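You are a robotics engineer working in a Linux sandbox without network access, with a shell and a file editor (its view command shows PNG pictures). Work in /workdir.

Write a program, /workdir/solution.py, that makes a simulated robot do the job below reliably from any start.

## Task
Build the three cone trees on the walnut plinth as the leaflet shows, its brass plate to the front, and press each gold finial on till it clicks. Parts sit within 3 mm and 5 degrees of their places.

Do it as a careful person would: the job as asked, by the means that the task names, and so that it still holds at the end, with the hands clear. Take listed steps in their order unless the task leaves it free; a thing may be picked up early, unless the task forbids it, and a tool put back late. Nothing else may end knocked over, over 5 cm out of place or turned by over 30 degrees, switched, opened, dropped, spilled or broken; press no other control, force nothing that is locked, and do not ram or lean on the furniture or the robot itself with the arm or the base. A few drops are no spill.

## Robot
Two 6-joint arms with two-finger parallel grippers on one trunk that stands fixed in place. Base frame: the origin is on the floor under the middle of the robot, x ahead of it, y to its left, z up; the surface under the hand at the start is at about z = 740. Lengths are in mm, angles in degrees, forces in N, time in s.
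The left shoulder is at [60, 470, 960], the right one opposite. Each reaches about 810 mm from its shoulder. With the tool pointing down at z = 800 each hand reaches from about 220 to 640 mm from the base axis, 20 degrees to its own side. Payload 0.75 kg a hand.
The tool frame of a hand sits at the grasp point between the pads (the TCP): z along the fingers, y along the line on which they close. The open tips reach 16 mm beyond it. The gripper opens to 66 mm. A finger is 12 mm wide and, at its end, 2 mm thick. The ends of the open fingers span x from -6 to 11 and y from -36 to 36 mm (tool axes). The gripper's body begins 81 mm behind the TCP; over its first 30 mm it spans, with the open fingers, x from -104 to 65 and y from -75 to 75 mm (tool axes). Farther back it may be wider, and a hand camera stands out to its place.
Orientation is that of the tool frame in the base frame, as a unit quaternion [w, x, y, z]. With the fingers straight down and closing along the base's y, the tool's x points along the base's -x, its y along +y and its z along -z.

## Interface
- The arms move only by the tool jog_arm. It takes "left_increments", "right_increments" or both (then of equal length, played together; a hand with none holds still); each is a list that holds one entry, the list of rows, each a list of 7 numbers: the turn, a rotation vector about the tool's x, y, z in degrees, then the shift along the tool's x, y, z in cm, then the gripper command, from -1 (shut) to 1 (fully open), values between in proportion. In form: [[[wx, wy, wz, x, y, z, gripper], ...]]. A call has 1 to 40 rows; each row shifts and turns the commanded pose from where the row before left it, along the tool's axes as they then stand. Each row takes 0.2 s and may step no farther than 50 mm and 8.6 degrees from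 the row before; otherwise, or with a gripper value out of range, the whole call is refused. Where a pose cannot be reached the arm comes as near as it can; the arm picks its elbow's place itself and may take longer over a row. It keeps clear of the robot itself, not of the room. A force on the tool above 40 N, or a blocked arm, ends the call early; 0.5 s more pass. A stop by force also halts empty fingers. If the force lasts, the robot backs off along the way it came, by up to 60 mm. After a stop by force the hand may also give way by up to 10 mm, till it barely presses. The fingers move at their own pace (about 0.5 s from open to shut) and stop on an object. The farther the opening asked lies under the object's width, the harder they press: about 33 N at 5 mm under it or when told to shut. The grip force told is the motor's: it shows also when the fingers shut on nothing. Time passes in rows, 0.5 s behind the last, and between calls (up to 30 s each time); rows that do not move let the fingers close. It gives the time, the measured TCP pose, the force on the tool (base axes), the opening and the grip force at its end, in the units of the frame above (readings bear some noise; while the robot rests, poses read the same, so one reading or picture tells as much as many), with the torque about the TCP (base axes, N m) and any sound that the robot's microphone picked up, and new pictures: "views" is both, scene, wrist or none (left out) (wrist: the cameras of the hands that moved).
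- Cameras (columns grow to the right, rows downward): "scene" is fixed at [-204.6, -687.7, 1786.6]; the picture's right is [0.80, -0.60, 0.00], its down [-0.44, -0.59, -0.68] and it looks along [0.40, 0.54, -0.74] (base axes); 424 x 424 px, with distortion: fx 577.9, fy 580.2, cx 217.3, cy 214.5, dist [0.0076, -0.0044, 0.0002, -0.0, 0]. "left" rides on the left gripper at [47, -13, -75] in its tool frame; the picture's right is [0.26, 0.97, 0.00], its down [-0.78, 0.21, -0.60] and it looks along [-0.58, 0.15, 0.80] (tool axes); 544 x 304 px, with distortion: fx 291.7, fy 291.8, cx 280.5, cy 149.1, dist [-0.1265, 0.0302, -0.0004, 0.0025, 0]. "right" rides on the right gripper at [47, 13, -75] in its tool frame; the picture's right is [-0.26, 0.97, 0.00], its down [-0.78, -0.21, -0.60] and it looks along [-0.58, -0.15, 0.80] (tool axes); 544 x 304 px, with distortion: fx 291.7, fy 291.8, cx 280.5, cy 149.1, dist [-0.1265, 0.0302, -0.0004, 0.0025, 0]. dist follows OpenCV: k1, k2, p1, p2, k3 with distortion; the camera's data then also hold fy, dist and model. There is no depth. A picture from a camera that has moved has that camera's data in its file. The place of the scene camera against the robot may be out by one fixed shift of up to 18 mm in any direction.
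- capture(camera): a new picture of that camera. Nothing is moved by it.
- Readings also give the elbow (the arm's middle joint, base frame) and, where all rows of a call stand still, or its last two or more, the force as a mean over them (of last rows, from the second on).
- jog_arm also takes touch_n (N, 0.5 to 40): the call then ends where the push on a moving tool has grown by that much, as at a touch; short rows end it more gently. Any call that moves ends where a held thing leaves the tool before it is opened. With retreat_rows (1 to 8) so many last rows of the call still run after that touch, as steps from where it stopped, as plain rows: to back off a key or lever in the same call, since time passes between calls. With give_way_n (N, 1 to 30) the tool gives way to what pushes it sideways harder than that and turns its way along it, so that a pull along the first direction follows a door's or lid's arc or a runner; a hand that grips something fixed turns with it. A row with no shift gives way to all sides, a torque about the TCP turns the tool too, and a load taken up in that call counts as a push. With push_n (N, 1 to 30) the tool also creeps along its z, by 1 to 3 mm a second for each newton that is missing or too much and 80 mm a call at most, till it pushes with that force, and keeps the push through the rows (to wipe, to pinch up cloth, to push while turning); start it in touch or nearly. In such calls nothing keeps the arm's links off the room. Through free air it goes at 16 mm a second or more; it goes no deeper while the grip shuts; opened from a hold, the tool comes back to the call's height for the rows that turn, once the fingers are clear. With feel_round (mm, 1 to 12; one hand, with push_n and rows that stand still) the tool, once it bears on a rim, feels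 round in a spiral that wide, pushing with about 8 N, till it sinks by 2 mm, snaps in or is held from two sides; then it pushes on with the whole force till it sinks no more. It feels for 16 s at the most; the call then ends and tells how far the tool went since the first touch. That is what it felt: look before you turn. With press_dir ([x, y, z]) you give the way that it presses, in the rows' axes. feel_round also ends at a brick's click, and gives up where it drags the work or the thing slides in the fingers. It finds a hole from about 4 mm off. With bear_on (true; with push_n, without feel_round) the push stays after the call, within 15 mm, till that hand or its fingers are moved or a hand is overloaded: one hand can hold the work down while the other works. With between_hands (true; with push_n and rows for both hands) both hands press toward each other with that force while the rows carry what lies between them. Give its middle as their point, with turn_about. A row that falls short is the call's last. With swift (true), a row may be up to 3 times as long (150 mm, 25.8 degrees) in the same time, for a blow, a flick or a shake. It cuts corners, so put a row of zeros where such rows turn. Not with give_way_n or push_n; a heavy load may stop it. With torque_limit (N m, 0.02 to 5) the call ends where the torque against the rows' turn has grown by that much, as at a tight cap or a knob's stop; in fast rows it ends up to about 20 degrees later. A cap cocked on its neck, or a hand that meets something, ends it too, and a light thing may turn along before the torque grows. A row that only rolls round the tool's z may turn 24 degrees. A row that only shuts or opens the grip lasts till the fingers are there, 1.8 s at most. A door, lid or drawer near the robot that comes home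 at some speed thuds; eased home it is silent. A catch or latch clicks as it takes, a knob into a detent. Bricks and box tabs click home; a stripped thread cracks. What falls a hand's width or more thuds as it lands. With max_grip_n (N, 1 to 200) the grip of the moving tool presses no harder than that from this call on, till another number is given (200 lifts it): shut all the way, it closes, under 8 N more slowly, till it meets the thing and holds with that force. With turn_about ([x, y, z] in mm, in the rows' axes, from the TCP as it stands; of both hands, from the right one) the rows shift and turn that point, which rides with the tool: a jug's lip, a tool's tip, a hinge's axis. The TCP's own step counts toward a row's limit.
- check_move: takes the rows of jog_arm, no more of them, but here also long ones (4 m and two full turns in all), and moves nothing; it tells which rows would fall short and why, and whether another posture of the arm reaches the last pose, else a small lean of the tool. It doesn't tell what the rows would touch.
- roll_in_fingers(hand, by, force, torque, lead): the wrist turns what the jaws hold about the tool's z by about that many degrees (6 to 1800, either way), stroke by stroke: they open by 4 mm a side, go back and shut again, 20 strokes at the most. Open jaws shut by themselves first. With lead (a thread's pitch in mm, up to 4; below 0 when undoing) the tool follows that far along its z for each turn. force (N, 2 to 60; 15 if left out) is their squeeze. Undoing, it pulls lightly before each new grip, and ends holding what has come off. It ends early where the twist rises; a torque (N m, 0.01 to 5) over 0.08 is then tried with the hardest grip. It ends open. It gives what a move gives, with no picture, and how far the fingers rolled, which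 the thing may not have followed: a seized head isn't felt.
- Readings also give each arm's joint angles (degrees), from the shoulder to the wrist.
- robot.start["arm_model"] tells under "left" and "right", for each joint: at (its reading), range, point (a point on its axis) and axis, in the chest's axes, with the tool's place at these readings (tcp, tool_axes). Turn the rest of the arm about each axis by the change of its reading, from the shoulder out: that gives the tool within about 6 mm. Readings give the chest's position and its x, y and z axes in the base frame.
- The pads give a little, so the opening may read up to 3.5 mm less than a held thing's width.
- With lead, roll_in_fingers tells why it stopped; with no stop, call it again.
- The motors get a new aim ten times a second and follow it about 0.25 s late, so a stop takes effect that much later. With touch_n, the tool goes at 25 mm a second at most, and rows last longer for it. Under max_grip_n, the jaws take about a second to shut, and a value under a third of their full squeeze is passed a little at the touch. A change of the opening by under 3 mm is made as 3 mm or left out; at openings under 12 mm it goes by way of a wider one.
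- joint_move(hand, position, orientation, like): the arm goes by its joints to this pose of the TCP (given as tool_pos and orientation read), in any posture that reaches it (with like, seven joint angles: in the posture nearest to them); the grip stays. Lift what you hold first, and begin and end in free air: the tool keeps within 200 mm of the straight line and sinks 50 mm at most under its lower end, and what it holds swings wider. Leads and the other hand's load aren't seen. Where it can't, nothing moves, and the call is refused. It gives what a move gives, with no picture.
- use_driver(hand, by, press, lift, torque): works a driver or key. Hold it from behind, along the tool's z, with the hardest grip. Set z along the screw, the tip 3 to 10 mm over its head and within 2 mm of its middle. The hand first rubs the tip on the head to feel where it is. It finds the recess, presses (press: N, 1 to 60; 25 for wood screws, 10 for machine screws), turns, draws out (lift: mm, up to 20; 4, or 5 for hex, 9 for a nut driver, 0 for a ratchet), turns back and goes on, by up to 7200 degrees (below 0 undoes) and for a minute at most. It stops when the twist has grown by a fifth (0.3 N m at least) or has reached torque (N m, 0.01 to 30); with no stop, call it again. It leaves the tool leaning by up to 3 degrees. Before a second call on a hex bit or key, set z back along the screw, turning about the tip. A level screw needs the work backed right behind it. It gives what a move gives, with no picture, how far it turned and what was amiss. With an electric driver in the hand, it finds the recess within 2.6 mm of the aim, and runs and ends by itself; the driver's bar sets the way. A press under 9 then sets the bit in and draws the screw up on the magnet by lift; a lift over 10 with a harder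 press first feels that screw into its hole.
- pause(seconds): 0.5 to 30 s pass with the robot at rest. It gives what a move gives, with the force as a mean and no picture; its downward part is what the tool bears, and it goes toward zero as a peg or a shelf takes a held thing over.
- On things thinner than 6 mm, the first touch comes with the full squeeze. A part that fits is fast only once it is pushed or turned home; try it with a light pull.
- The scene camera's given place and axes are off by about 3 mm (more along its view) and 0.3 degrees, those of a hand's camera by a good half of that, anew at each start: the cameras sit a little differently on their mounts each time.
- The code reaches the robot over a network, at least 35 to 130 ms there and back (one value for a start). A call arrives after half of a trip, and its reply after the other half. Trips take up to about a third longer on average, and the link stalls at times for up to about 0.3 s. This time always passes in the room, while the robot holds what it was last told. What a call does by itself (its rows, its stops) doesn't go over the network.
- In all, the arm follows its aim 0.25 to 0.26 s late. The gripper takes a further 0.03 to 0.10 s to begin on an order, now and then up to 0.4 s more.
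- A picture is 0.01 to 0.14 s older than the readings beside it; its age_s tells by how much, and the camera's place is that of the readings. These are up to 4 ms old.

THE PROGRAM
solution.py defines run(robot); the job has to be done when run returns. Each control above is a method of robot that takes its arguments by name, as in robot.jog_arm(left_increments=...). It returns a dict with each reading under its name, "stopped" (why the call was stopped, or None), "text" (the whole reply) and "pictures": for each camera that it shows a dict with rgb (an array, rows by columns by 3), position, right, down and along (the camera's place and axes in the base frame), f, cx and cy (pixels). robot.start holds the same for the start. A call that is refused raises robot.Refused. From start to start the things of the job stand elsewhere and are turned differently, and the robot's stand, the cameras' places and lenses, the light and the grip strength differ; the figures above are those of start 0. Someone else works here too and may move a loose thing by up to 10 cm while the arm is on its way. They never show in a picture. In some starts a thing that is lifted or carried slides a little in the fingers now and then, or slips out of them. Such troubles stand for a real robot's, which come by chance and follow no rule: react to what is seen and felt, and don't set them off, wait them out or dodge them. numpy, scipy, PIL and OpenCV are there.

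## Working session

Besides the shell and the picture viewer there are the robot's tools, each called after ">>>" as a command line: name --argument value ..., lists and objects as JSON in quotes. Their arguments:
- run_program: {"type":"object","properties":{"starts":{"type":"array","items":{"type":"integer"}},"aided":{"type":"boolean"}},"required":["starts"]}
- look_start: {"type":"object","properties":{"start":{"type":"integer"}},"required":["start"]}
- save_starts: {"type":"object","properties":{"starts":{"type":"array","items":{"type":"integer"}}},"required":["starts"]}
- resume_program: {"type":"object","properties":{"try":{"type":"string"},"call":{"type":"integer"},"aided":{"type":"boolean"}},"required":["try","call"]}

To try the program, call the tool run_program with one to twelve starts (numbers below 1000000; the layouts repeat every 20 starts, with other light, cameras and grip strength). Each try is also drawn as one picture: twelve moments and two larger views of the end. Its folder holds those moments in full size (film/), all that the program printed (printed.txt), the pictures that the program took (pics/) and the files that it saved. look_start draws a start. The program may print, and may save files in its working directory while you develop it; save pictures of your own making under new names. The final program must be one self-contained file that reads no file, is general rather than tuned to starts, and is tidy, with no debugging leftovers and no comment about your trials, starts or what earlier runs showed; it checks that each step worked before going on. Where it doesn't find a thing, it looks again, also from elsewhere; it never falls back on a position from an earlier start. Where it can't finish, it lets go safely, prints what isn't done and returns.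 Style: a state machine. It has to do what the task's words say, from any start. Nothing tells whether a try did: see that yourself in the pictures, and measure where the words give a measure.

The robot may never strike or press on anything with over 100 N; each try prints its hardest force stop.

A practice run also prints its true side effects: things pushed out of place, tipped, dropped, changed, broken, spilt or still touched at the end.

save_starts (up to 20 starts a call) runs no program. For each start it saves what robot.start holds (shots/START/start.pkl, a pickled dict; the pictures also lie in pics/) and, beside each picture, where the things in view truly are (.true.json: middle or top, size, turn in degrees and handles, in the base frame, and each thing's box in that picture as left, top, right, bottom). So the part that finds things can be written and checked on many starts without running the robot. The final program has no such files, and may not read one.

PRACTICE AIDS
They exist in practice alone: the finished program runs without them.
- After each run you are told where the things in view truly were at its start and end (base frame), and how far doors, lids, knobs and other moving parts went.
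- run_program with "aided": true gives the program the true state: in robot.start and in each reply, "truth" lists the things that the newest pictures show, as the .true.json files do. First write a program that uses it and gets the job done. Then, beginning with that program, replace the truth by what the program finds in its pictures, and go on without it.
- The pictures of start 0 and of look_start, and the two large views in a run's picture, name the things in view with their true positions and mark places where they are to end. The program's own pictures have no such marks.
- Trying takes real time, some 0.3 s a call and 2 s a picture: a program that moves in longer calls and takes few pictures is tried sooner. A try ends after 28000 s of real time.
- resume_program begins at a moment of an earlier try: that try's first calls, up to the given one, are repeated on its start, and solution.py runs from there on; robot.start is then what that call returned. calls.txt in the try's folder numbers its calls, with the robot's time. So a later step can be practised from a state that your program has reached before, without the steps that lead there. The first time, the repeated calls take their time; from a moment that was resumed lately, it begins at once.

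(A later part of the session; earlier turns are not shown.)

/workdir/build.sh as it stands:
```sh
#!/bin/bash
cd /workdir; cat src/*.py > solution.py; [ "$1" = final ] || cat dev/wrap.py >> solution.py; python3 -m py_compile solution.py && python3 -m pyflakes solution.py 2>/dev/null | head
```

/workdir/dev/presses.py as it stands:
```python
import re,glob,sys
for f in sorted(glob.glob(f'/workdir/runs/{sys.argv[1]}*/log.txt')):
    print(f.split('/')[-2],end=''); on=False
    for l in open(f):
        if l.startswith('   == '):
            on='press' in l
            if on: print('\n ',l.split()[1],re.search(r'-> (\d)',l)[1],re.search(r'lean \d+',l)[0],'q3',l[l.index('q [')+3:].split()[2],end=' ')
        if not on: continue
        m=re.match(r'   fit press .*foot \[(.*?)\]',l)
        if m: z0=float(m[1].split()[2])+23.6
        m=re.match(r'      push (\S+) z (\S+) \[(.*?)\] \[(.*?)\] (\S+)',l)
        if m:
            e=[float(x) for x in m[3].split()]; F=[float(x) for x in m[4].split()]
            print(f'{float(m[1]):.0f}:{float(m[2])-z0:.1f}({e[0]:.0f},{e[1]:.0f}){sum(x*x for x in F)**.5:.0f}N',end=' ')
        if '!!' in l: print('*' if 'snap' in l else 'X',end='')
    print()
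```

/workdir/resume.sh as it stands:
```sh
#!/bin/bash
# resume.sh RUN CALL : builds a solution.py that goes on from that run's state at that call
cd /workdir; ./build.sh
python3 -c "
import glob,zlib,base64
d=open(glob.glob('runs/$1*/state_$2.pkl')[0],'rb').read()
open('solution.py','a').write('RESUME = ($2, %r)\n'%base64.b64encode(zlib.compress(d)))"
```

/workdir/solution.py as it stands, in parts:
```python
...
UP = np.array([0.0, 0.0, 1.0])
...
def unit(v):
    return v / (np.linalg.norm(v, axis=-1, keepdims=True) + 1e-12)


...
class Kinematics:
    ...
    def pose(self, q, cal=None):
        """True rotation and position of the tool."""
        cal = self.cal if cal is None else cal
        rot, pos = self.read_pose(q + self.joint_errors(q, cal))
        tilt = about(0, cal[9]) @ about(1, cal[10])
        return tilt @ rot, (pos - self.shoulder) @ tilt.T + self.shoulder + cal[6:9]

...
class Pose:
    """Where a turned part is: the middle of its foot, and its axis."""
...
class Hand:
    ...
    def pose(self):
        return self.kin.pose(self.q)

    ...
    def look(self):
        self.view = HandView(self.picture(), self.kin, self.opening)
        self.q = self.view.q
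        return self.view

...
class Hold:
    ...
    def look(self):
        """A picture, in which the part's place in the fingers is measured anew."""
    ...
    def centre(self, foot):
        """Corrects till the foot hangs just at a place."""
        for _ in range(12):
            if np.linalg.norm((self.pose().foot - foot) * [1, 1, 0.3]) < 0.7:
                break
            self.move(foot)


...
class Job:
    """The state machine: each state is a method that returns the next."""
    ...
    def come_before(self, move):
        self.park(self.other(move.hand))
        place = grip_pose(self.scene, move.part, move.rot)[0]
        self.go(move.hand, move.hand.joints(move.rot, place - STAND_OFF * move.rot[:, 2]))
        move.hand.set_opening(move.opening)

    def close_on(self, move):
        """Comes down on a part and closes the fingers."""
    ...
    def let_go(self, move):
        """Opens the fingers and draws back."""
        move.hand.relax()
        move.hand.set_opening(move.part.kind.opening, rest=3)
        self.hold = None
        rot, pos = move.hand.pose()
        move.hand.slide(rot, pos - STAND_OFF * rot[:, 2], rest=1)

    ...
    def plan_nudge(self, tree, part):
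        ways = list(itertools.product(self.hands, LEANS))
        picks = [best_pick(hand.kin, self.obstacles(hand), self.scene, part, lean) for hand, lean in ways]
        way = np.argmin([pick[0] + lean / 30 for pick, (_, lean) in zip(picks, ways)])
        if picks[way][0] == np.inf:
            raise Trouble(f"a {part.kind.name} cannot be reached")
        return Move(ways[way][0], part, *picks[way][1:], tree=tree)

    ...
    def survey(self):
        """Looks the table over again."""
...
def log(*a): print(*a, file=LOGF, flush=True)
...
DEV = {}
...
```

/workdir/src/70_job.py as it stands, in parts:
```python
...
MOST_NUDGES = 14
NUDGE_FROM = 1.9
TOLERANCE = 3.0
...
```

>>> resume_program --try "028_start116" --call 843 --aided true

```text
start 116: the program ran to its end; ended at 1717 s after 350 calls; force stops 0; side effects: none; picture: runs/029_start116/film.png
truly, at the start (base frame, mm): medium rod middle [490.0, -30.0, 832.0], turned -90.0 degrees; wooden spool middle [251.0, 212.0, 763.0], turned -29.0 degrees; medium disc middle [240.0, 285.0, 756.0], turned -90.0 degrees; striped tree cone middle [367.0, -199.0, 796.0], turned 44.0 degrees; daisy collar middle [493.0, 486.0, 756.0], turned 18.0 degrees; long rod middle [490.0, 110.0, 842.0], turned -90.0 degrees; wooden spool middle [261.0, 102.0, 763.0], turned -19.0 degrees; large disc middle [472.0, 330.0, 756.0], turned 98.0 degrees; paisley tree cone middle [475.0, -215.0, 806.0], turned -20.0 degrees; daisy collar middle [378.0, 373.0, 756.0], turned -47.0 degrees; short rod middle [490.0, 40.0, 822.0], turned -90.0 degrees; wooden spool middle [230.0, 0.0, 763.0], turned -90.0 degrees; small disc middle [340.0, 275.0, 756.0], turned 29.0 degrees; brocade tree cone middle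 [277.0, -216.0, 786.0], turned 2.0 degrees; daisy collar middle [339.0, 477.0, 756.0], turned 13.0 degrees; gold finial middle [440.0, -347.0, 757.0], turned -104.0 degrees
truly, at the end (base frame, mm): wooden spool middle [355.0, 145.0, 791.0], turned 1.0 degrees; medium disc middle [355.0, 145.0, 818.0], turned -17.0 degrees; striped tree cone middle [354.0, 146.0, 861.0], turned -16.0 degrees; daisy collar middle [357.0, -66.0, 843.0], turned -1.0 degrees; large disc middle [355.0, 40.0, 818.0], turned 179.0 degrees; paisley tree cone middle [355.0, 39.0, 871.0], turned -24.0 degrees; daisy collar middle [355.0, 39.0, 882.0], turned 17.0 degrees; small disc middle [356.0, -65.0, 818.0], turned 49.0 degrees; brocade tree cone middle [357.0, -66.0, 851.0], turned -35.0 degrees; daisy collar middle [354.0, 146.0, 863.0], turned 2.0 degrees; gold finial middle [355.0, 146.0, 928.0], turned 118.0 degrees; gold finial middle [356.0, -65.0, 908.0], turned -119.0 degrees; gold finial middle [355.0, 40.0, 948.0], turned -159.0 degrees
built [6, 6, 6] calls 1193 cpu 54 MB 231
```

```bash
cd /workdir; grep "REVIEW\|NUDGE\|centre\|TROUBLE\|grip\|!!\|measured" runs/029_start116/log.txt | cut -c1-330
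```

```text
   fit measured d [ 3.3 -1.5  0.1] foot [360.6 -64.6 811.7] tilt 0.3 sup 0.47 
   fit measured d [ 3.  -2.3  0.1] foot [360.3 -65.8 893.5] tilt 0.0 sup 0.63 
   fit measured d [ 1.8 -2.2 -0.5] foot [358.6  39.5 811.2] tilt 0.1 sup 0.56 
   fit measured d [ 2.4 -2.9  0.1] foot [359.   38.6 933.5] tilt 0.0 sup 0.71 
   fit measured d [-2.2 -1.4 -0.5] foot [353.6 145.  811.1] tilt 0.1 sup 0.39 
   fit measured d [-3.  -1.6  0.1] foot [352.8 144.9 913.5] tilt 0.0 sup 0.67 
   REVIEW [ 3.3 -1.3] [ 3.  -2.3] [ 1.9 -2.1] [ 2.4 -2.8] [-2.2 -1.4] [-3.  -1.6]
   NUDGE right brocade cone 0 lean 10
   grip [1.7 0.  5.7] lean 10.0 open 31.0 y off 0.1
      centre 902  813:(1.2 -0.8 -0.8) 813:(0.2 -0.3 0.4)
   NUDGE right finial 0 lean 10
   grip [ 3.   0.  10.1] lean 10.0 open 21.2 y off 0.3
      centre 914  894:(0.9 -1.6 -0.1) 894:(0.4 0.2 1.8)
   NUDGE left paisley cone 1 lean 10
   grip [5.8 0.  9.2] lean 10.6 open 30.4 y off 0.1
      centre 928  812:(0.8 -1.3 -0.3) 812:(-0.3 0.6 0.6)
   NUDGE left finial 1 lean 10
   grip [3.7 0.  8.4] lean 10.2 open 22.0 y off 0.6
      centre 940  934:(-0.4 -0.7 -0.0) 934:(0.1 0.5 0.4)
   NUDGE left striped cone 2 lean 10
   grip [1.6 0.  6.1] lean 9.9 open 31.3 y off -0.2
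      centre 952  812:(-0.5 0.6 0.9) 812:(0.3 0.3 -0.0)
   NUDGE left finial 2 lean 10
   grip [1.8 0.  8.2] lean 9.9 open 21.2 y off 0.0
      centre 963  915:(0.2 0.0 -0.8)
   fit measured d [ 1.7 -0.7  0.6] foot [358.8 -63.7 812.1] tilt 0.3 sup 0.45 T[356.0, -65.0, 908.0] 0
   fit measured d [ 0.7 -0.3  0.3] foot [358.  -63.7 893.5] tilt 0.0 sup 0.65 T[356.0, -65.0, 908.0] 0
   fit measured d [-0.9  1.1 -0.6] foot [355.5  43.4 810.9] tilt 0.4 sup 0.55 T[355.0, 40.0, 948.0] 0
   fit measured d [-0.2 -0.   0.3] foot [356.3  41.6 933.6] tilt 0.0 sup 0.69 T[355.0, 40.0, 948.0] 0
   fit measured d [-1.4  0.8  0.1] foot [353.8 147.4 811.5] tilt 0.4 sup 0.39 T[355.0, 40.0, 948.0] 0
   fit measured d [-0.2 -0.   0.4] foot [355.7 146.6 913.7] tilt 0.0 sup 0.70 T[355.0, 40.0, 948.0] 0
   REVIEW [ 1.6 -0.5] [ 0.7 -0.3] [-1.   1.5] [-0.2 -0. ] [-1.7  0.8] [-0.2 -0. ]
   NUDGE left striped cone 2 lean 10
   grip [3.7 0.  6.2] lean 10.2 open 31.0 y off 0.8
      centre 1024  813:(-1.4 -0.8 -0.6) 813:(0.9 -2.6 2.1) 813:(-0.6 0.4 -0.3) 813:(0.1 -0.4 -0.7)
   fit measured d [ 1.6 -0.8  0.4] foot [358.7 -63.8 811.9] tilt 0.3 sup 0.46 T[357.0, -66.0, 851.0] 0
   fit measured d [ 0.6 -0.4  0.2] foot [357.9 -63.9 893.4] tilt 0.0 sup 0.64 T[357.0, -66.0, 851.0] 0
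   fit measured d [-0.9  1.2 -0.8] foot [355.7  43.4 810.7] tilt 0.3 sup 0.55 T[354.0, 41.0, 871.0] 0
   fit measured d [-0.3  0.   0.3] foot [356.3  41.6 933.6] tilt 0.0 sup 0.68 T[354.0, 41.0, 871.0] 0
   fit measured d [ 2.  -1.1 -0.5] foot [358.  145.4 810.9] tilt 0.1 sup 0.41 T[357.0, 144.0, 861.0] 0
   fit measured d [ 1.2 -1.   0.5] foot [357.1 145.5 913.8] tilt 0.0 sup 0.68 T[357.0, 144.0, 861.0] 0
   REVIEW [ 1.5 -0.6] [ 0.6 -0.4] [-0.9  1.6] [-0.3  0. ] [ 2.  -1.1] [ 1.2 -1. ]
   NUDGE left striped cone 2 lean 10
   grip [1.7 0.  5.9] lean 9.8 open 31.9 y off -0.0
      centre 1084  812:(0.9 -1.0 0.1) 812:(-0.8 0.3 0.2) 812:(0.2 -0.2 0.5)
   fit measured d [ 1.5 -1.   0.4] foot [358.9 -64.1 811.8] tilt 0.3 sup 0.45 T[357.0, -66.0, 851.0] 0
   fit measured d [ 0.7 -0.3  0.3] foot [358.  -63.8 893.4] tilt 0.0 sup 0.62 T[357.0, -66.0, 851.0] 0
   fit measured d [-1.   1.2 -0.7] foot [355.6  43.5 810.7] tilt 0.4 sup 0.54 T[354.0, 41.0, 871.0] 0
   fit measured d [-0.4  0.1  0.4] foot [356.2  41.6 933.6] tilt 0.0 sup 0.69 T[354.0, 41.0, 871.0] 0
   fit measured d [-0.8  0.6  0.1] foot [355.6 147.3 811.4] tilt 0.3 sup 0.41 T[354.0, 146.0, 861.0] 0
   fit measured d [ 0.4 -0.   0.2] foot [356.3 146.5 913.4] tilt 0.0 sup 0.71 T[354.0, 146.0, 861.0] 0
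   REVIEW [ 1.5 -0.8] [ 0.7 -0.4] [-1.   1.6] [-0.4  0.1] [-0.6  0.7] [ 0.4 -0. ]
   NUDGE left paisley cone 1 lean 10
   grip [2.6 0.  6.1] lean 9.9 open 31.6 y off -0.8
      centre 1143  812:(0.5 0.7 -0.3) 812:(0.1 -0.3 0.2)
   fit measured d [ 1.5 -0.9  0.4] foot [358.8 -64.  811.9] tilt 0.2 sup 0.45 T[357.0, -66.0, 851.0] 0
   fit measured d [ 0.7 -0.3  0.3] foot [357.9 -63.8 893.6] tilt 0.0 sup 0.64 T[357.0, -66.0, 851.0] 0
   fit measured d [-0.4 -1.7 -0.9] foot [356.4  39.6 810.5] tilt 0.1 sup 0.56 T[355.0, 39.0, 871.0] 0
   fit measured d [-0.2 -0.6  0.3] foot [356.3  41.  933.5] tilt 0.0 sup 0.67 T[355.0, 39.0, 871.0] 0
   fit measured d [-0.8  0.2 -0. ] foot [355.3 147.  811.4] tilt 0.2 sup 0.40 T[354.0, 146.0, 861.0] 0
   fit measured d [ 0.4 -0.1  0.2] foot [356.3 146.5 913.4] tilt 0.0 sup 0.71 T[354.0, 146.0, 861.0] 0
   REVIEW [ 1.5 -0.7] [ 0.6 -0.3] [-0.3 -1.8] [-0.3 -0.6] [-0.7  0.4] [ 0.4 -0.1]
```

```bash
cd /workdir
cat > dev/expC.py <<'EOF'
def exp_review(job):
    job.survey(); scene = job.scene; rec = DEV['rec']
    for rnd in range(4):
      for variant in 'ABC':
        for tree in range(3):
            part = scene.trees[tree][3]
            job.move = m = job.plan_nudge(tree, part); job.come_before(m)
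            def true():
                m.hand.look(); t = [t['centre'] for t in rec.truth if part.kind.name.split()[0] in t['name']]
                return np.array(t[0][:2]) - [355, 40 + 105 * (tree - 1)] if t else np.zeros(2)
            a = true(); part.pose = Pose(scene.holes[tree] + [*a, part.kind.seat])
            hold = job.close_on(m); goal = scene.holes[tree] * [1, 1, 0] + (hold.pose().foot[2] + dict(A=1, B=-0.7, C=1.8)[variant]) * UP
            hold.centre(goal)
            if variant == 'C': hold.look(); hold.centre(goal)
            e = (hold.pose().foot - goal); job.let_go(m); b = true(); R = np.array([-unit(m.rot[:2, 0]), unit(m.rot[:2, 1])])
            log('EXP', variant, tree, R @ a, R @ e[:2], '%.1f' % e[2], R @ b)
    return job.finish
Job.review = exp_review
EOF
./resume.sh 028_start116 843 && cat dev/expC.py >> solution.py
```

```text
(no output)
```

>>> resume_program --try "028_start116" --call 843 --aided true

```text
start 116: the program ran to its end; ended at 1999 s after 633 calls; force stops 0; side effects: none; picture: runs/030_start116/film.png
truly, at the start (base frame, mm): medium rod middle [490.0, -30.0, 832.0], turned -90.0 degrees; wooden spool middle [251.0, 212.0, 763.0], turned -29.0 degrees; medium disc middle [240.0, 285.0, 756.0], turned -90.0 degrees; striped tree cone middle [367.0, -199.0, 796.0], turned 44.0 degrees; daisy collar middle [493.0, 486.0, 756.0], turned 18.0 degrees; long rod middle [490.0, 110.0, 842.0], turned -90.0 degrees; wooden spool middle [261.0, 102.0, 763.0], turned -19.0 degrees; large disc middle [472.0, 330.0, 756.0], turned 98.0 degrees; paisley tree cone middle [475.0, -215.0, 806.0], turned -20.0 degrees; daisy collar middle [378.0, 373.0, 756.0], turned -47.0 degrees; short rod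 middle [490.0, 40.0, 822.0], turned -90.0 degrees; wooden spool middle [230.0, 0.0, 763.0], turned -90.0 degrees; small disc middle [340.0, 275.0, 756.0], turned 29.0 degrees; brocade tree cone middle [277.0, -216.0, 786.0], turned 2.0 degrees; daisy collar middle [339.0, 477.0, 756.0], turned 13.0 degrees; gold finial middle [440.0, -347.0, 757.0], turned -104.0 degrees
truly, at the end (base frame, mm): medium disc middle [354.0, 145.0, 818.0], turned -17.0 degrees; striped tree cone middle [353.0, 145.0, 861.0], turned -18.0 degrees; daisy collar middle [354.0, -64.0, 843.0], turned 0.0 degrees; large disc middle [355.0, 40.0, 818.0], turned 179.0 degrees; paisley tree cone middle [356.0, 39.0, 871.0], turned -24.0 degrees; daisy collar middle [356.0, 39.0, 883.0], turned 18.0 degrees; brocade tree cone middle [354.0, -64.0, 851.0], turned -34.0 degrees; daisy collar middle [353.0, 145.0, 862.0], turned 1.0 degrees; gold finial middle [355.0, 145.0, 928.0], turned 117.0 degrees; gold finial middle [355.0, -64.0, 908.0], turned -114.0 degrees; gold finial middle [355.0, 40.0, 948.0], turned -157.0 degrees
not done: the right tree's finial stands off its place
not done: the middle tree's finial stands off its place
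not done: the left tree's finial stands off its place
built [6, 6, 6] calls 1476 cpu 46 MB 230
```

```bash
cd /workdir; grep "EXP" runs/030_start116/log.txt | sort -s -k2,2 | cut -c5-; grep held runs/030_start116/log.txt | cut -c1-70 | head -6
```

```text
A 0 [ 0.7 -4.1] [-0.1  0.4] 0.0 [-0.5 -1.3]
A 1 [2.6 1. ] [-0.1  0. ] -0.5 [1.3 0.5]
A 2 [-2. -1.] [-0.4  0.3] 0.4 [0. 0.]
A 0 [ 0.7 -0.7] [0.1 0.5] -0.8 [0.7 0.7]
A 1 [0. 0.] [-0.   0.5] -1.2 [0.7 0.7]
A 2 [-0.9  0.5] [-0.3  0.6] -0.5 [-0.9  0.5]
A 0 [ 0.4 -1.4] [0.4 0.4] -0.2 [1.4 0.4]
A 1 [2.2 0.6] [-0.5  0.1] -1.0 [0. 0.]
A 2 [0. 0.] [-0.  -0.3] -1.0 [0. 0.]
A 0 [-1.4  0.1] [-0.6 -0.2] 0.5 [ 0.7 -0.7]
A 1 [-0.2  1.4] [-0.5  0.3] 0.4 [0. 0.]
A 2 [ 1.4 -0.2] [-0.1  0.5] -0.4 [-0.8 -0.6]
B 0 [-0.4 -1.4] [ 0.3 -0. ] 0.5 [0. 0.]
B 1 [1.3 0.5] [-0.2 -0.2] 0.8 [-0.4 -0.9]
B 2 [0. 0.] [-0.1  0.4] 0.9 [0. 0.]
B 0 [0.9 0.4] [-0.   0.6] 0.4 [-0.8  1.8]
B 1 [0.6 0.8] [ 0.6 -0.3] 0.7 [ 0.8 -0.6]
B 2 [-0.8  0.6] [-0.3 -0.4] 0.4 [-0.2  1.4]
B 0 [1.4 0.4] [ 0.4 -0.5] 0.7 [0. 0.]
B 1 [0. 0.] [-0.   0.5] 0.7 [0. 0.]
B 2 [0. 0.] [-0.3  0.2] 1.1 [-0.4  1.4]
B 0 [ 0.7 -0.7] [0.2 0.1] 0.6 [ 1.4 -0.1]
B 1 [0. 0.] [-0.2  0.5] 0.6 [0.6 1.9]
B 2 [0.2 1. ] [0.2 0.5] 0.7 [0.2 1. ]
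C 0 [0. 0.] [ 0.4 -0.6] 0.2 [ 0.7 -0.7]
C 1 [-0.6 -0.8] [-0.3  0.2] 0.6 [0. 0.]
C 2 [0. 0.] [-0.3  0.1] -1.2 [-0.9  0.5]
C 0 [-1.6  1.2] [-0.1 -0.2] -0.1 [-0.2  1.4]
C 1 [ 0.9 -0.4] [0.4 0.5] -0.6 [1.7 1.4]
C 2 [-0.2  1.4] [0.6 0.3] -0.7 [0. 0.]
C 0 [0. 0.] [-0.3 -0.1] -0.0 [-1.4  0.1]
C 1 [0. 0.] [-0.4  0.5] 0.0 [-0.2  1.4]
C 2 [-0.4  1.4] [-0.6  0.3] -0.1 [-1.4 -0.4]
C 0 [ 1.3 -0.5] [ 0.1 -0.1] -0.8 [-1.3  0.5]
C 1 [1.2 1.6] [ 0.2 -0. ] 1.5 [1.4 0.2]
C 2 [0.7 0.7] [-0.2  0.7] 0.2 [-1.5  1.3]
   held 998 [2.9 0.5 8.7] lean 17.8 side 0.5 sup 0.34 open 30.2 mid [3
   held 1017 [1.8 0.4 5.8] lean 10.2 side 0.3 sup 0.34 open 31.3 mid [
   held 1031 [2.9 0.6 6.2] lean 9.7 side 0.8 sup 0.40 open 31.3 mid [3
   held 1141 [2.4 0.2 7.6] lean 17.7 side 0.2 sup 0.35 open 30.2 mid [
   held 1163 [ 2.9 -0.   6.5] lean 18.7 side 0.1 sup 0.37 open 31.3 mi
   held 1180 [1.6 0.6 6.1] lean 9.6 side 0.3 sup 0.36 open 31.0 mid [3
```

```bash
cd /workdir && sed -i 's/NUDGE_FROM = 1.9/NUDGE_FROM = 2.0/' src/70_job.py && ./build.sh && cp -r src tmp/src_031
```

```text
(no output)
```

>>> run_program --starts '[100,106,107,108,109,111,113,114]' --aided true

```text
start 100: the program ran to its end; ended at 1532 s after 1072 calls; force stops 0; side effects: none; picture: runs/031_start100/film.png
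truly, at the start (base frame, mm): medium rod middle [490.0, -80.0, 832.0], turned -90.0 degrees; medium disc middle [240.0, 235.0, 756.0], turned -90.0 degrees; striped tree cone middle [347.0, -242.0, 796.0], turned -167.0 degrees; daisy collar middle [484.0, 386.0, 756.0], turned -136.0 degrees; long rod middle [490.0, 60.0, 842.0], turned -90.0 degrees; wooden spool middle [538.0, 3.0, 763.0], turned 129.0 degrees; large disc middle [481.0, 213.0, 756.0], turned -5.0 degrees; paisley tree cone middle [474.0, -256.0, 806.0], turned -156.0 degrees; daisy collar middle [271.0, 354.0, 756.0], turned -15.0 degrees; short rod middle [490.0, -10.0, 822.0], turned -90.0 degrees; wooden spool middle [246.0, -101.0, 763.0], turned 162.0 degrees; small disc middle [392.0, 371.0, 756.0], turned 144.0 degrees; brocade tree cone middle [240.0, -265.0, 786.0], turned 50.0 degrees; daisy collar middle [288.0, 438.0, 756.0], turned -47.0 degrees; gold finial middle [436.0, -368.0, 757.0], turned 123.0 degrees; gold finial middle [355.0, -380.0, 761.0], turned -90.0 degrees
truly, at the end (base frame, mm): wooden spool middle [355.0, -115.0, 791.0], turned 179.0 degrees; striped tree cone middle [355.0, 93.0, 861.0], turned -66.0 degrees; daisy collar middle [356.0, -10.0, 882.0], turned 105.0 degrees; large disc middle [355.0, -10.0, 818.0], turned -84.0 degrees; paisley tree cone middle [356.0, -10.0, 871.0], turned -102.0 degrees; daisy collar middle [355.0, 93.0, 863.0], turned -144.0 degrees; small disc middle [355.0, -115.0, 818.0], turned 32.0 degrees; brocade tree cone middle [355.0, -114.0, 851.0], turned 90.0 degrees; daisy collar middle [355.0, -114.0, 843.0], turned 146.0 degrees; gold finial middle [355.0, 94.0, 928.0], turned 99.0 degrees; gold finial middle [355.0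, -116.0, 908.0], turned 6.0 degrees; gold finial middle [355.0, -11.0, 948.0], turned 54.0 degrees
built [6, 6, 6] calls 1072 cpu 117 MB 339

start 106: the program ran to its end; ended at 1563 s after 1140 calls; force stops 1, the hardest at 172 N; side effects: none; picture: runs/031_start106/film.png
truly, at the start (base frame, mm): medium rod middle [540.0, -80.0, 832.0], turned -90.0 degrees; wooden spool middle [280.0, 90.0, 763.0], turned -90.0 degrees; medium disc middle [290.0, 235.0, 756.0], turned -90.0 degrees; striped tree cone middle [405.0, -265.0, 796.0], turned -90.0 degrees; daisy collar middle [473.0, 381.0, 756.0], turned 92.0 degrees; long rod middle [540.0, 60.0, 842.0], turned -90.0 degrees; wooden spool middle [523.0, -137.0, 763.0], turned -9.0 degrees; large disc middle [555.0, 226.0, 756.0], turned -167.0 degrees; paisley tree cone middle [525.0, -265.0, 806.0], turned -20.0 degrees; daisy collar middle [393.0, 419.0, 756.0], turned 45.0 degrees; short rod middle [540.0, -10.0, 822.0], turned -90.0 degrees; wooden spool middle [505.0, -56.0, 763.0], turned 89.0 degrees; small disc middle [443.0, 215.0, 756.0], turned -99.0 degrees; brocade tree cone middle [290.0, -265.0, 786.0], turned 50.0 degrees; daisy collar middle [305.0, 360.0, 756.0], turned -90.0 degrees; gold finial middle [495.0, -380.0, 761.0], turned -90.0 degrees
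truly, at the end (base frame, mm): daisy collar middle [410.0, -18.0, 883.0], turned -14.0 degrees; paisley tree cone middle [410.0, -18.0, 871.0], turned -40.0 degrees; brocade tree cone middle [245.0, 117.0, 767.0], turned -13.0 degrees; daisy collar middle [243.0, 112.0, 769.0], turned 179.0 degrees; gold finial middle [410.0, -18.0, 948.0], turned -84.0 degrees; gold finial middle [274.0, 122.0, 756.0], turned 59.0 degrees; gold finial middle [257.0, 173.0, 756.0], turned 1.0 degrees
trouble: the left arm stopped early: stopped in row 1 (left hand): the force on the tool passed its limit at 172 N (the readings are from after the stop); the commanded pose is now the measured one
trouble: the finial is not on its tree
trouble: the finial is not on its tree
trouble: the finial is not on its tree
not done: the right tree lacks finial
not done: the left tree lacks finial
built [5, 6, 5] calls 1140 cpu 128 MB 330

start 107: the program ran to its end; ended at 1381 s after 1039 calls; force stops 0; side effects: none; picture: runs/031_start107/film.png
truly, at the start (base frame, mm): medium rod middle [490.0, 20.0, 832.0], turned -90.0 degrees; wooden spool middle [557.0, 168.0, 760.0], turned -27.0 degrees; medium disc middle [270.0, 322.0, 756.0], turned 79.0 degrees; striped tree cone middle [355.0, -165.0, 796.0], turned -90.0 degrees; daisy collar middle [378.0, 545.0, 755.0], turned -165.0 degrees; long rod middle [490.0, 160.0, 842.0], turned -90.0 degrees; wooden spool middle [554.0, 96.0, 761.0], turned -54.0 degrees; large disc middle [502.0, 327.0, 756.0], turned -106.0 degrees; paisley tree cone middle [475.0, -165.0, 806.0], turned -20.0 degrees; daisy collar middle [494.0, 434.0, 756.0], turned 91.0 degrees; short rod middle [490.0, 90.0, 822.0], turned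 -90.0 degrees; wooden spool middle [437.0, 59.0, 763.0], turned 1.0 degrees; small disc middle [377.0, 365.0, 756.0], turned -161.0 degrees; brocade tree cone middle [265.0, -161.0, 786.0], turned 126.0 degrees; daisy collar middle [255.0, 460.0, 756.0], turned -90.0 degrees; gold finial middle [432.0, -293.0, 757.0], turned 51.0 degrees
truly, at the end (base frame, mm): wooden spool middle [356.0, 194.0, 791.0], turned 16.0 degrees; medium disc middle [356.0, 194.0, 818.0], turned 1.0 degrees; striped tree cone middle [355.0, 194.0, 861.0], turned -42.0 degrees; daisy collar middle [356.0, 90.0, 883.0], turned 16.0 degrees; wooden spool middle [355.0, 89.0, 791.0], turned -5.0 degrees; large disc middle [355.0, 89.0, 818.0], turned -179.0 degrees; paisley tree cone middle [356.0, 90.0, 871.0], turned 33.0 degrees; wooden spool middle [355.0, -16.0, 791.0], turned 69.0 degrees; daisy collar middle [355.0, 194.0, 863.0], turned 89.0 degrees; gold finial middle [355.0, 195.0, 928.0], turned 152.0 degrees; gold finial middle [355.0, -16.0, 908.0], turned -20.0 degrees
built [6, 6, 6] calls 1039 cpu 100 MB 336

start 108: the program ran to its end; ended at 1545 s after 1079 calls; force stops 0; side effects: none; picture: runs/031_start108/film.png
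truly, at the start (base frame, mm): medium rod middle [490.0, -80.0, 832.0], turned -90.0 degrees; wooden spool middle [448.0, 13.0, 763.0], turned 95.0 degrees; medium disc middle [240.0, 235.0, 756.0], turned -90.0 degrees; striped tree cone middle [359.0, -245.0, 796.0], turned 129.0 degrees; daisy collar middle [459.0, 401.0, 756.0], turned -84.0 degrees; long rod middle [490.0, 60.0, 842.0], turned -90.0 degrees; wooden spool middle [508.0, -146.0, 763.0], turned 153.0 degrees; large disc middle [519.0, 250.0, 756.0], turned -40.0 degrees; paisley tree cone middle [475.0, -265.0, 806.0], turned -20.0 degrees; daisy collar middle [311.0, 324.0, 756.0], turned -155.0 degrees; short rod middle [490.0, -10.0, 822.0], turned -90.0 degrees; wooden spool middle [230.0, -50.0, 763.0], turned -90.0 degrees; small disc middle [356.0, 209.0, 756.0], turned -107.0 degrees; brocade tree cone middle [259.0, -252.0, 786.0], turned -175.0 degrees; daisy collar middle [359.0, 446.0, 755.0], turned -39.0 degrees; gold finial middle [445.0, -380.0, 761.0], turned -90.0 degrees
truly, at the end (base frame, mm): medium disc middle [355.0, 93.0, 818.0], turned -52.0 degrees; striped tree cone middle [355.0, 94.0, 861.0], turned 68.0 degrees; daisy collar middle [354.0, -11.0, 883.0], turned -115.0 degrees; wooden spool middle [356.0, -117.0, 791.0], turned 176.0 degrees; large disc middle [355.0, -12.0, 818.0], turned 43.0 degrees; paisley tree cone middle [354.0, -11.0, 871.0], turned -14.0 degrees; daisy collar middle [355.0, 94.0, 863.0], turned -138.0 degrees; small disc middle [356.0, -117.0, 818.0], turned -7.0 degrees; brocade tree cone middle [355.0, -117.0, 851.0], turned 130.0 degrees; daisy collar middle [355.0, -117.0, 843.0], turned 170.0 degrees; gold finial middle [356.0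, -117.0, 908.0], turned -95.0 degrees; gold finial middle [355.0, 93.0, 928.0], turned 169.0 degrees; gold finial middle [355.0, -12.0, 948.0], turned -175.0 degrees
trouble: the tree was not seen
built [6, 6, 6] calls 1079 cpu 110 MB 346

start 109: the program ran to its end; ended at 1636 s after 1098 calls; force stops 0; side effects: none; picture: runs/031_start109/film.png
truly, at the start (base frame, mm): medium rod middle [540.0, 20.0, 832.0], turned -90.0 degrees; wooden spool middle [317.0, 225.0, 763.0], turned 140.0 degrees; medium disc middle [290.0, 335.0, 756.0], turned -90.0 degrees; striped tree cone middle [385.0, -176.0, 796.0], turned -1.0 degrees; daisy collar middle [554.0, 523.0, 756.0], turned -172.0 degrees; long rod middle [540.0, 160.0, 842.0], turned -90.0 degrees; wooden spool middle [544.0, 247.0, 763.0], turned 28.0 degrees; large disc middle [512.0, 408.0, 756.0], turned 12.0 degrees; paisley tree cone middle [525.0, -165.0, 806.0], turned -20.0 degrees; daisy collar middle [374.0, 436.0, 756.0], turned -179.0 degrees; short rod middle [540.0, 90.0, 822.0], turned -90.0 degrees; wooden spool middle [301.0, -76.0, 763.0], turned 168.0 degrees; small disc middle [399.0, 349.0, 756.0], turned -157.0 degrees; brocade tree cone middle [290.0, -165.0, 786.0], turned 50.0 degrees; daisy collar middle [451.0, 527.0, 756.0], turned 172.0 degrees; gold finial middle [495.0, -280.0, 761.0], turned -90.0 degrees
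truly, at the end (base frame, mm): wooden spool middle [406.0, 194.0, 791.0], turned -21.0 degrees; medium disc middle [406.0, 194.0, 818.0], turned -52.0 degrees; striped tree cone middle [405.0, 194.0, 861.0], turned -74.0 degrees; daisy collar middle [405.0, -15.0, 843.0], turned 153.0 degrees; wooden spool middle [406.0, -16.0, 791.0], turned 14.0 degrees; large disc middle [405.0, 89.0, 818.0], turned 104.0 degrees; paisley tree cone middle [405.0, 89.0, 871.0], turned 101.0 degrees; daisy collar middle [405.0, 89.0, 883.0], turned -99.0 degrees; wooden spool middle [405.0, 89.0, 791.0], turned -119.0 degrees; small disc middle [406.0, -16.0, 818.0], turned -121.0 degrees; brocade tree cone middle [405.0, -15.0, 851.0], turned 56.0 degrees; daisy collar middle [405.0, 194.0, 863.0], turned -140.0 degrees; gold finial middle [405.0, 89.0, 948.0], turned 22.0 degrees; gold finial middle [406.0, -16.0, 908.0], turned -10.0 degrees; gold finial middle [406.0, 194.0, 928.0], turned 53.0 degrees
trouble: the large disc is no longer where it was
trouble: the right arm stopped early: stopped in row 6 (right hand): the held thing left the tool; the commanded pose is now the measured one
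trouble: the finial is no longer where it was
built [6, 6, 6] calls 1098 cpu 137 MB 337

start 111: the program ran to its end; ended at 1361 s after 1008 calls; force stops 0; side effects: none; picture: runs/031_start111/film.png
truly, at the start (base frame, mm): medium rod middle [490.0, 20.0, 832.0], turned -90.0 degrees; wooden spool middle [451.0, 185.0, 763.0], turned -167.0 degrees; medium disc middle [240.0, 335.0, 756.0], turned -90.0 degrees; striped tree cone middle [355.0, -165.0, 796.0], turned -90.0 degrees; daisy collar middle [455.0, 435.0, 756.0], turned -165.0 degrees; long rod middle [490.0, 160.0, 842.0], turned -90.0 degrees; wooden spool middle [443.0, -14.0, 763.0], turned -94.0 degrees; large disc middle [470.0, 335.0, 756.0], turned -90.0 degrees; paisley tree cone middle [457.0, -152.0, 806.0], turned -63.0 degrees; daisy collar middle [471.0, 545.0, 755.0], turned -111.0 degrees; short rod middle [490.0, 90.0, 822.0], turned -90.0 degrees; wooden spool middle [264.0, 27.0, 763.0], turned 0.0 degrees; small disc middle [352.0, 379.0, 756.0], turned -145.0 degrees; brocade tree cone middle [240.0, -165.0, 786.0], turned 50.0 degrees; daisy collar middle [254.0, 494.0, 756.0], turned 99.0 degrees; gold finial middle [444.0, -266.0, 757.0], turned -157.0 degrees
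truly, at the end (base frame, mm): wooden spool middle [356.0, 89.0, 791.0], turned -8.0 degrees; medium disc middle [356.0, 194.0, 818.0], turned 42.0 degrees; striped tree cone middle [356.0, 193.0, 861.0], turned -35.0 degrees; daisy collar middle [356.0, 89.0, 883.0], turned 99.0 degrees; wooden spool middle [356.0, 194.0, 791.0], turned 43.0 degrees; large disc middle [356.0, 89.0, 818.0], turned -169.0 degrees; paisley tree cone middle [356.0, 89.0, 871.0], turned -10.0 degrees; daisy collar middle [355.0, -15.0, 843.0], turned 114.0 degrees; wooden spool middle [356.0, -16.0, 791.0], turned -35.0 degrees; small disc middle [355.0, -15.0, 818.0], turned 106.0 degrees; brocade tree cone middle [355.0, -15.0, 851.0], turned 110.0 degrees; daisy collar middle [356.0, 193.0, 863.0], turned -39.0 degrees; gold finial middle [356.0, 194.0, 928.0], turned 119.0 degrees; gold finial middle [355.0, -15.0, 908.0], turned -24.0 degrees; gold finial middle [356.0, 89.0, 948.0], turned 173.0 degrees
trouble: the spool is no longer where it was
built [6, 6, 6] calls 1008 cpu 112 MB 336

start 113: the program ran to its end; ended at 1627 s after 1091 calls; force stops 0; side effects: none; picture: runs/031_start113/film.png
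truly, at the start (base frame, mm): medium rod middle [490.0, -30.0, 832.0], turned -90.0 degrees; wooden spool middle [329.0, 248.0, 763.0], turned 86.0 degrees; medium disc middle [240.0, 285.0, 756.0], turned -90.0 degrees; striped tree cone middle [363.0, -228.0, 796.0], turned -40.0 degrees; daisy collar middle [518.0, 409.0, 756.0], turned 69.0 degrees; long rod middle [490.0, 110.0, 842.0], turned -90.0 degrees; wooden spool middle [439.0, 109.0, 763.0], turned -22.0 degrees; large disc middle [470.0, 285.0, 756.0], turned -90.0 degrees; paisley tree cone middle [475.0, -215.0, 806.0], turned -20.0 degrees; daisy collar middle [419.0, 442.0, 756.0], turned -15.0 degrees; short rod middle [490.0, 40.0, 822.0], turned -90.0 degrees; wooden spool middle [265.0, 74.0, 763.0], turned -100.0 degrees; small disc middle [334.0, 339.0, 756.0], turned -159.0 degrees; daisy collar middle [316.0, 486.0, 756.0], turned 129.0 degrees; gold finial middle [432.0, -340.0, 757.0], turned 30.0 degrees; gold finial middle [355.0, -330.0, 761.0], turned -90.0 degrees
truly, at the end (base frame, mm): wooden spool middle [356.0, 41.0, 791.0], turned -106.0 degrees; medium disc middle [356.0, 145.0, 818.0], turned 35.0 degrees; striped tree cone middle [356.0, 145.0, 861.0], turned 98.0 degrees; wooden spool middle [356.0, 145.0, 791.0], turned 154.0 degrees; large disc middle [356.0, 41.0, 818.0], turned 178.0 degrees; paisley tree cone middle [357.0, 40.0, 871.0], turned 46.0 degrees; daisy collar middle [356.0, 145.0, 863.0], turned -70.0 degrees; brocade tree cone middle [355.0, -64.0, 851.0], turned 101.0 degrees; gold finial middle [356.0, -64.0, 908.0], turned 6.0 degrees
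built [6, 6, 6] calls 1091 cpu 114 MB 323

start 114: the program ran to its end; ended at 1568 s after 1062 calls; force stops 0; side effects: none; picture: runs/031_start114/film.png
truly, at the start (base frame, mm): medium rod middle [490.0, -80.0, 832.0], turned -90.0 degrees; wooden spool middle [230.0, 90.0, 763.0], turned -90.0 degrees; medium disc middle [240.0, 235.0, 756.0], turned -90.0 degrees; striped tree cone middle [355.0, -265.0, 796.0], turned -90.0 degrees; daisy collar middle [499.0, 374.0, 756.0], turned 83.0 degrees; long rod middle [490.0, 60.0, 842.0], turned -90.0 degrees; wooden spool middle [440.0, -43.0, 763.0], turned 93.0 degrees; large disc middle [521.0, 257.0, 756.0], turned -129.0 degrees; paisley tree cone middle [463.0, -256.0, 806.0], turned 1.0 degrees; daisy collar middle [362.0, 423.0, 756.0], turned 155.0 degrees; short rod middle [490.0, -10.0, 822.0], turned -90.0 degrees; wooden spool middle [260.0, 161.0, 763.0], turned -28.0 degrees; small disc middle [359.0, 219.0, 756.0], turned 95.0 degrees; brocade tree cone middle [240.0, -265.0, 786.0], turned 50.0 degrees; daisy collar middle [267.0, 401.0, 756.0], turned 120.0 degrees; gold finial middle [445.0, -380.0, 761.0], turned -90.0 degrees
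truly, at the end (base frame, mm): wooden spool middle [354.0, 93.0, 791.0], turned 175.0 degrees; medium disc middle [354.0, 93.0, 818.0], turned 24.0 degrees; striped tree cone middle [354.0, 93.0, 861.0], turned -145.0 degrees; daisy collar middle [355.0, -12.0, 883.0], turned 4.0 degrees; wooden spool middle [355.0, -116.0, 791.0], turned 26.0 degrees; paisley tree cone middle [355.0, -12.0, 871.0], turned 7.0 degrees; daisy collar middle [354.0, 93.0, 863.0], turned 7.0 degrees; small disc middle [355.0, -117.0, 818.0], turned 33.0 degrees; brocade tree cone middle [355.0, -117.0, 851.0], turned 2.0 degrees; daisy collar middle [355.0, -117.0, 843.0], turned -23.0 degrees; gold finial middle [355.0, -12.0, 948.0], turned -95.0 degrees; gold finial middle [354.0, 94.0, 928.0], turned -162.0 degrees
trouble: the spool is no longer where it was
built [6, 6, 6] calls 1062 cpu 116 MB 338
```

```bash
cd /workdir && ls runs | tail -15 && grep -n "TROUBLE" runs/031_start106/log.txt | head -30; python3 dev/presses.py 031_start106 | tail -40
```

```text
026_start76
027_start45
028_start102
028_start104
028_start116
029_start116
030_start116
031_start100
031_start106
031_start107
031_start108
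031_start109
031_start111
031_start113
031_start114
465:   TROUBLE 838 the left arm stopped early: stopped in row 1 (left hand): the force on the tool passed its limit at 172 N (the readings are from after the stop); the commanded pose is now the measured one
582:   TROUBLE 982 the finial is not on its tree
617:   TROUBLE 1037 the finial is not on its tree
652:   TROUBLE 1091 the finial is not on its tree
031_start106
  left 2 lean 0 q3 64.1 2:-0.4(-1,-0)5N 4:-3.1(-1,-0)11N 6:-3.2(-1,-0)11N X8:-3.0(-2,-0)15N X
  right 1 lean 17 q3 54.7 2:-0.7(0,-0)6N 4:-2.8(-0,-0)6N 6:-3.1(0,-0)10N 8:-3.7(0,0)21N 10:-3.7(1,0)16N 12:-3.7(1,0)19N 14:-3.4(1,-0)20N *16:-4.6(1,-2)28N 
  right 0 lean 11 q3 75.6 2:5.4(1,0)9N 4:5.4(1,0)13N 6:5.4(1,0)13N 8:5.5(1,-1)14N *10:3.4(0,-2)12N 
```

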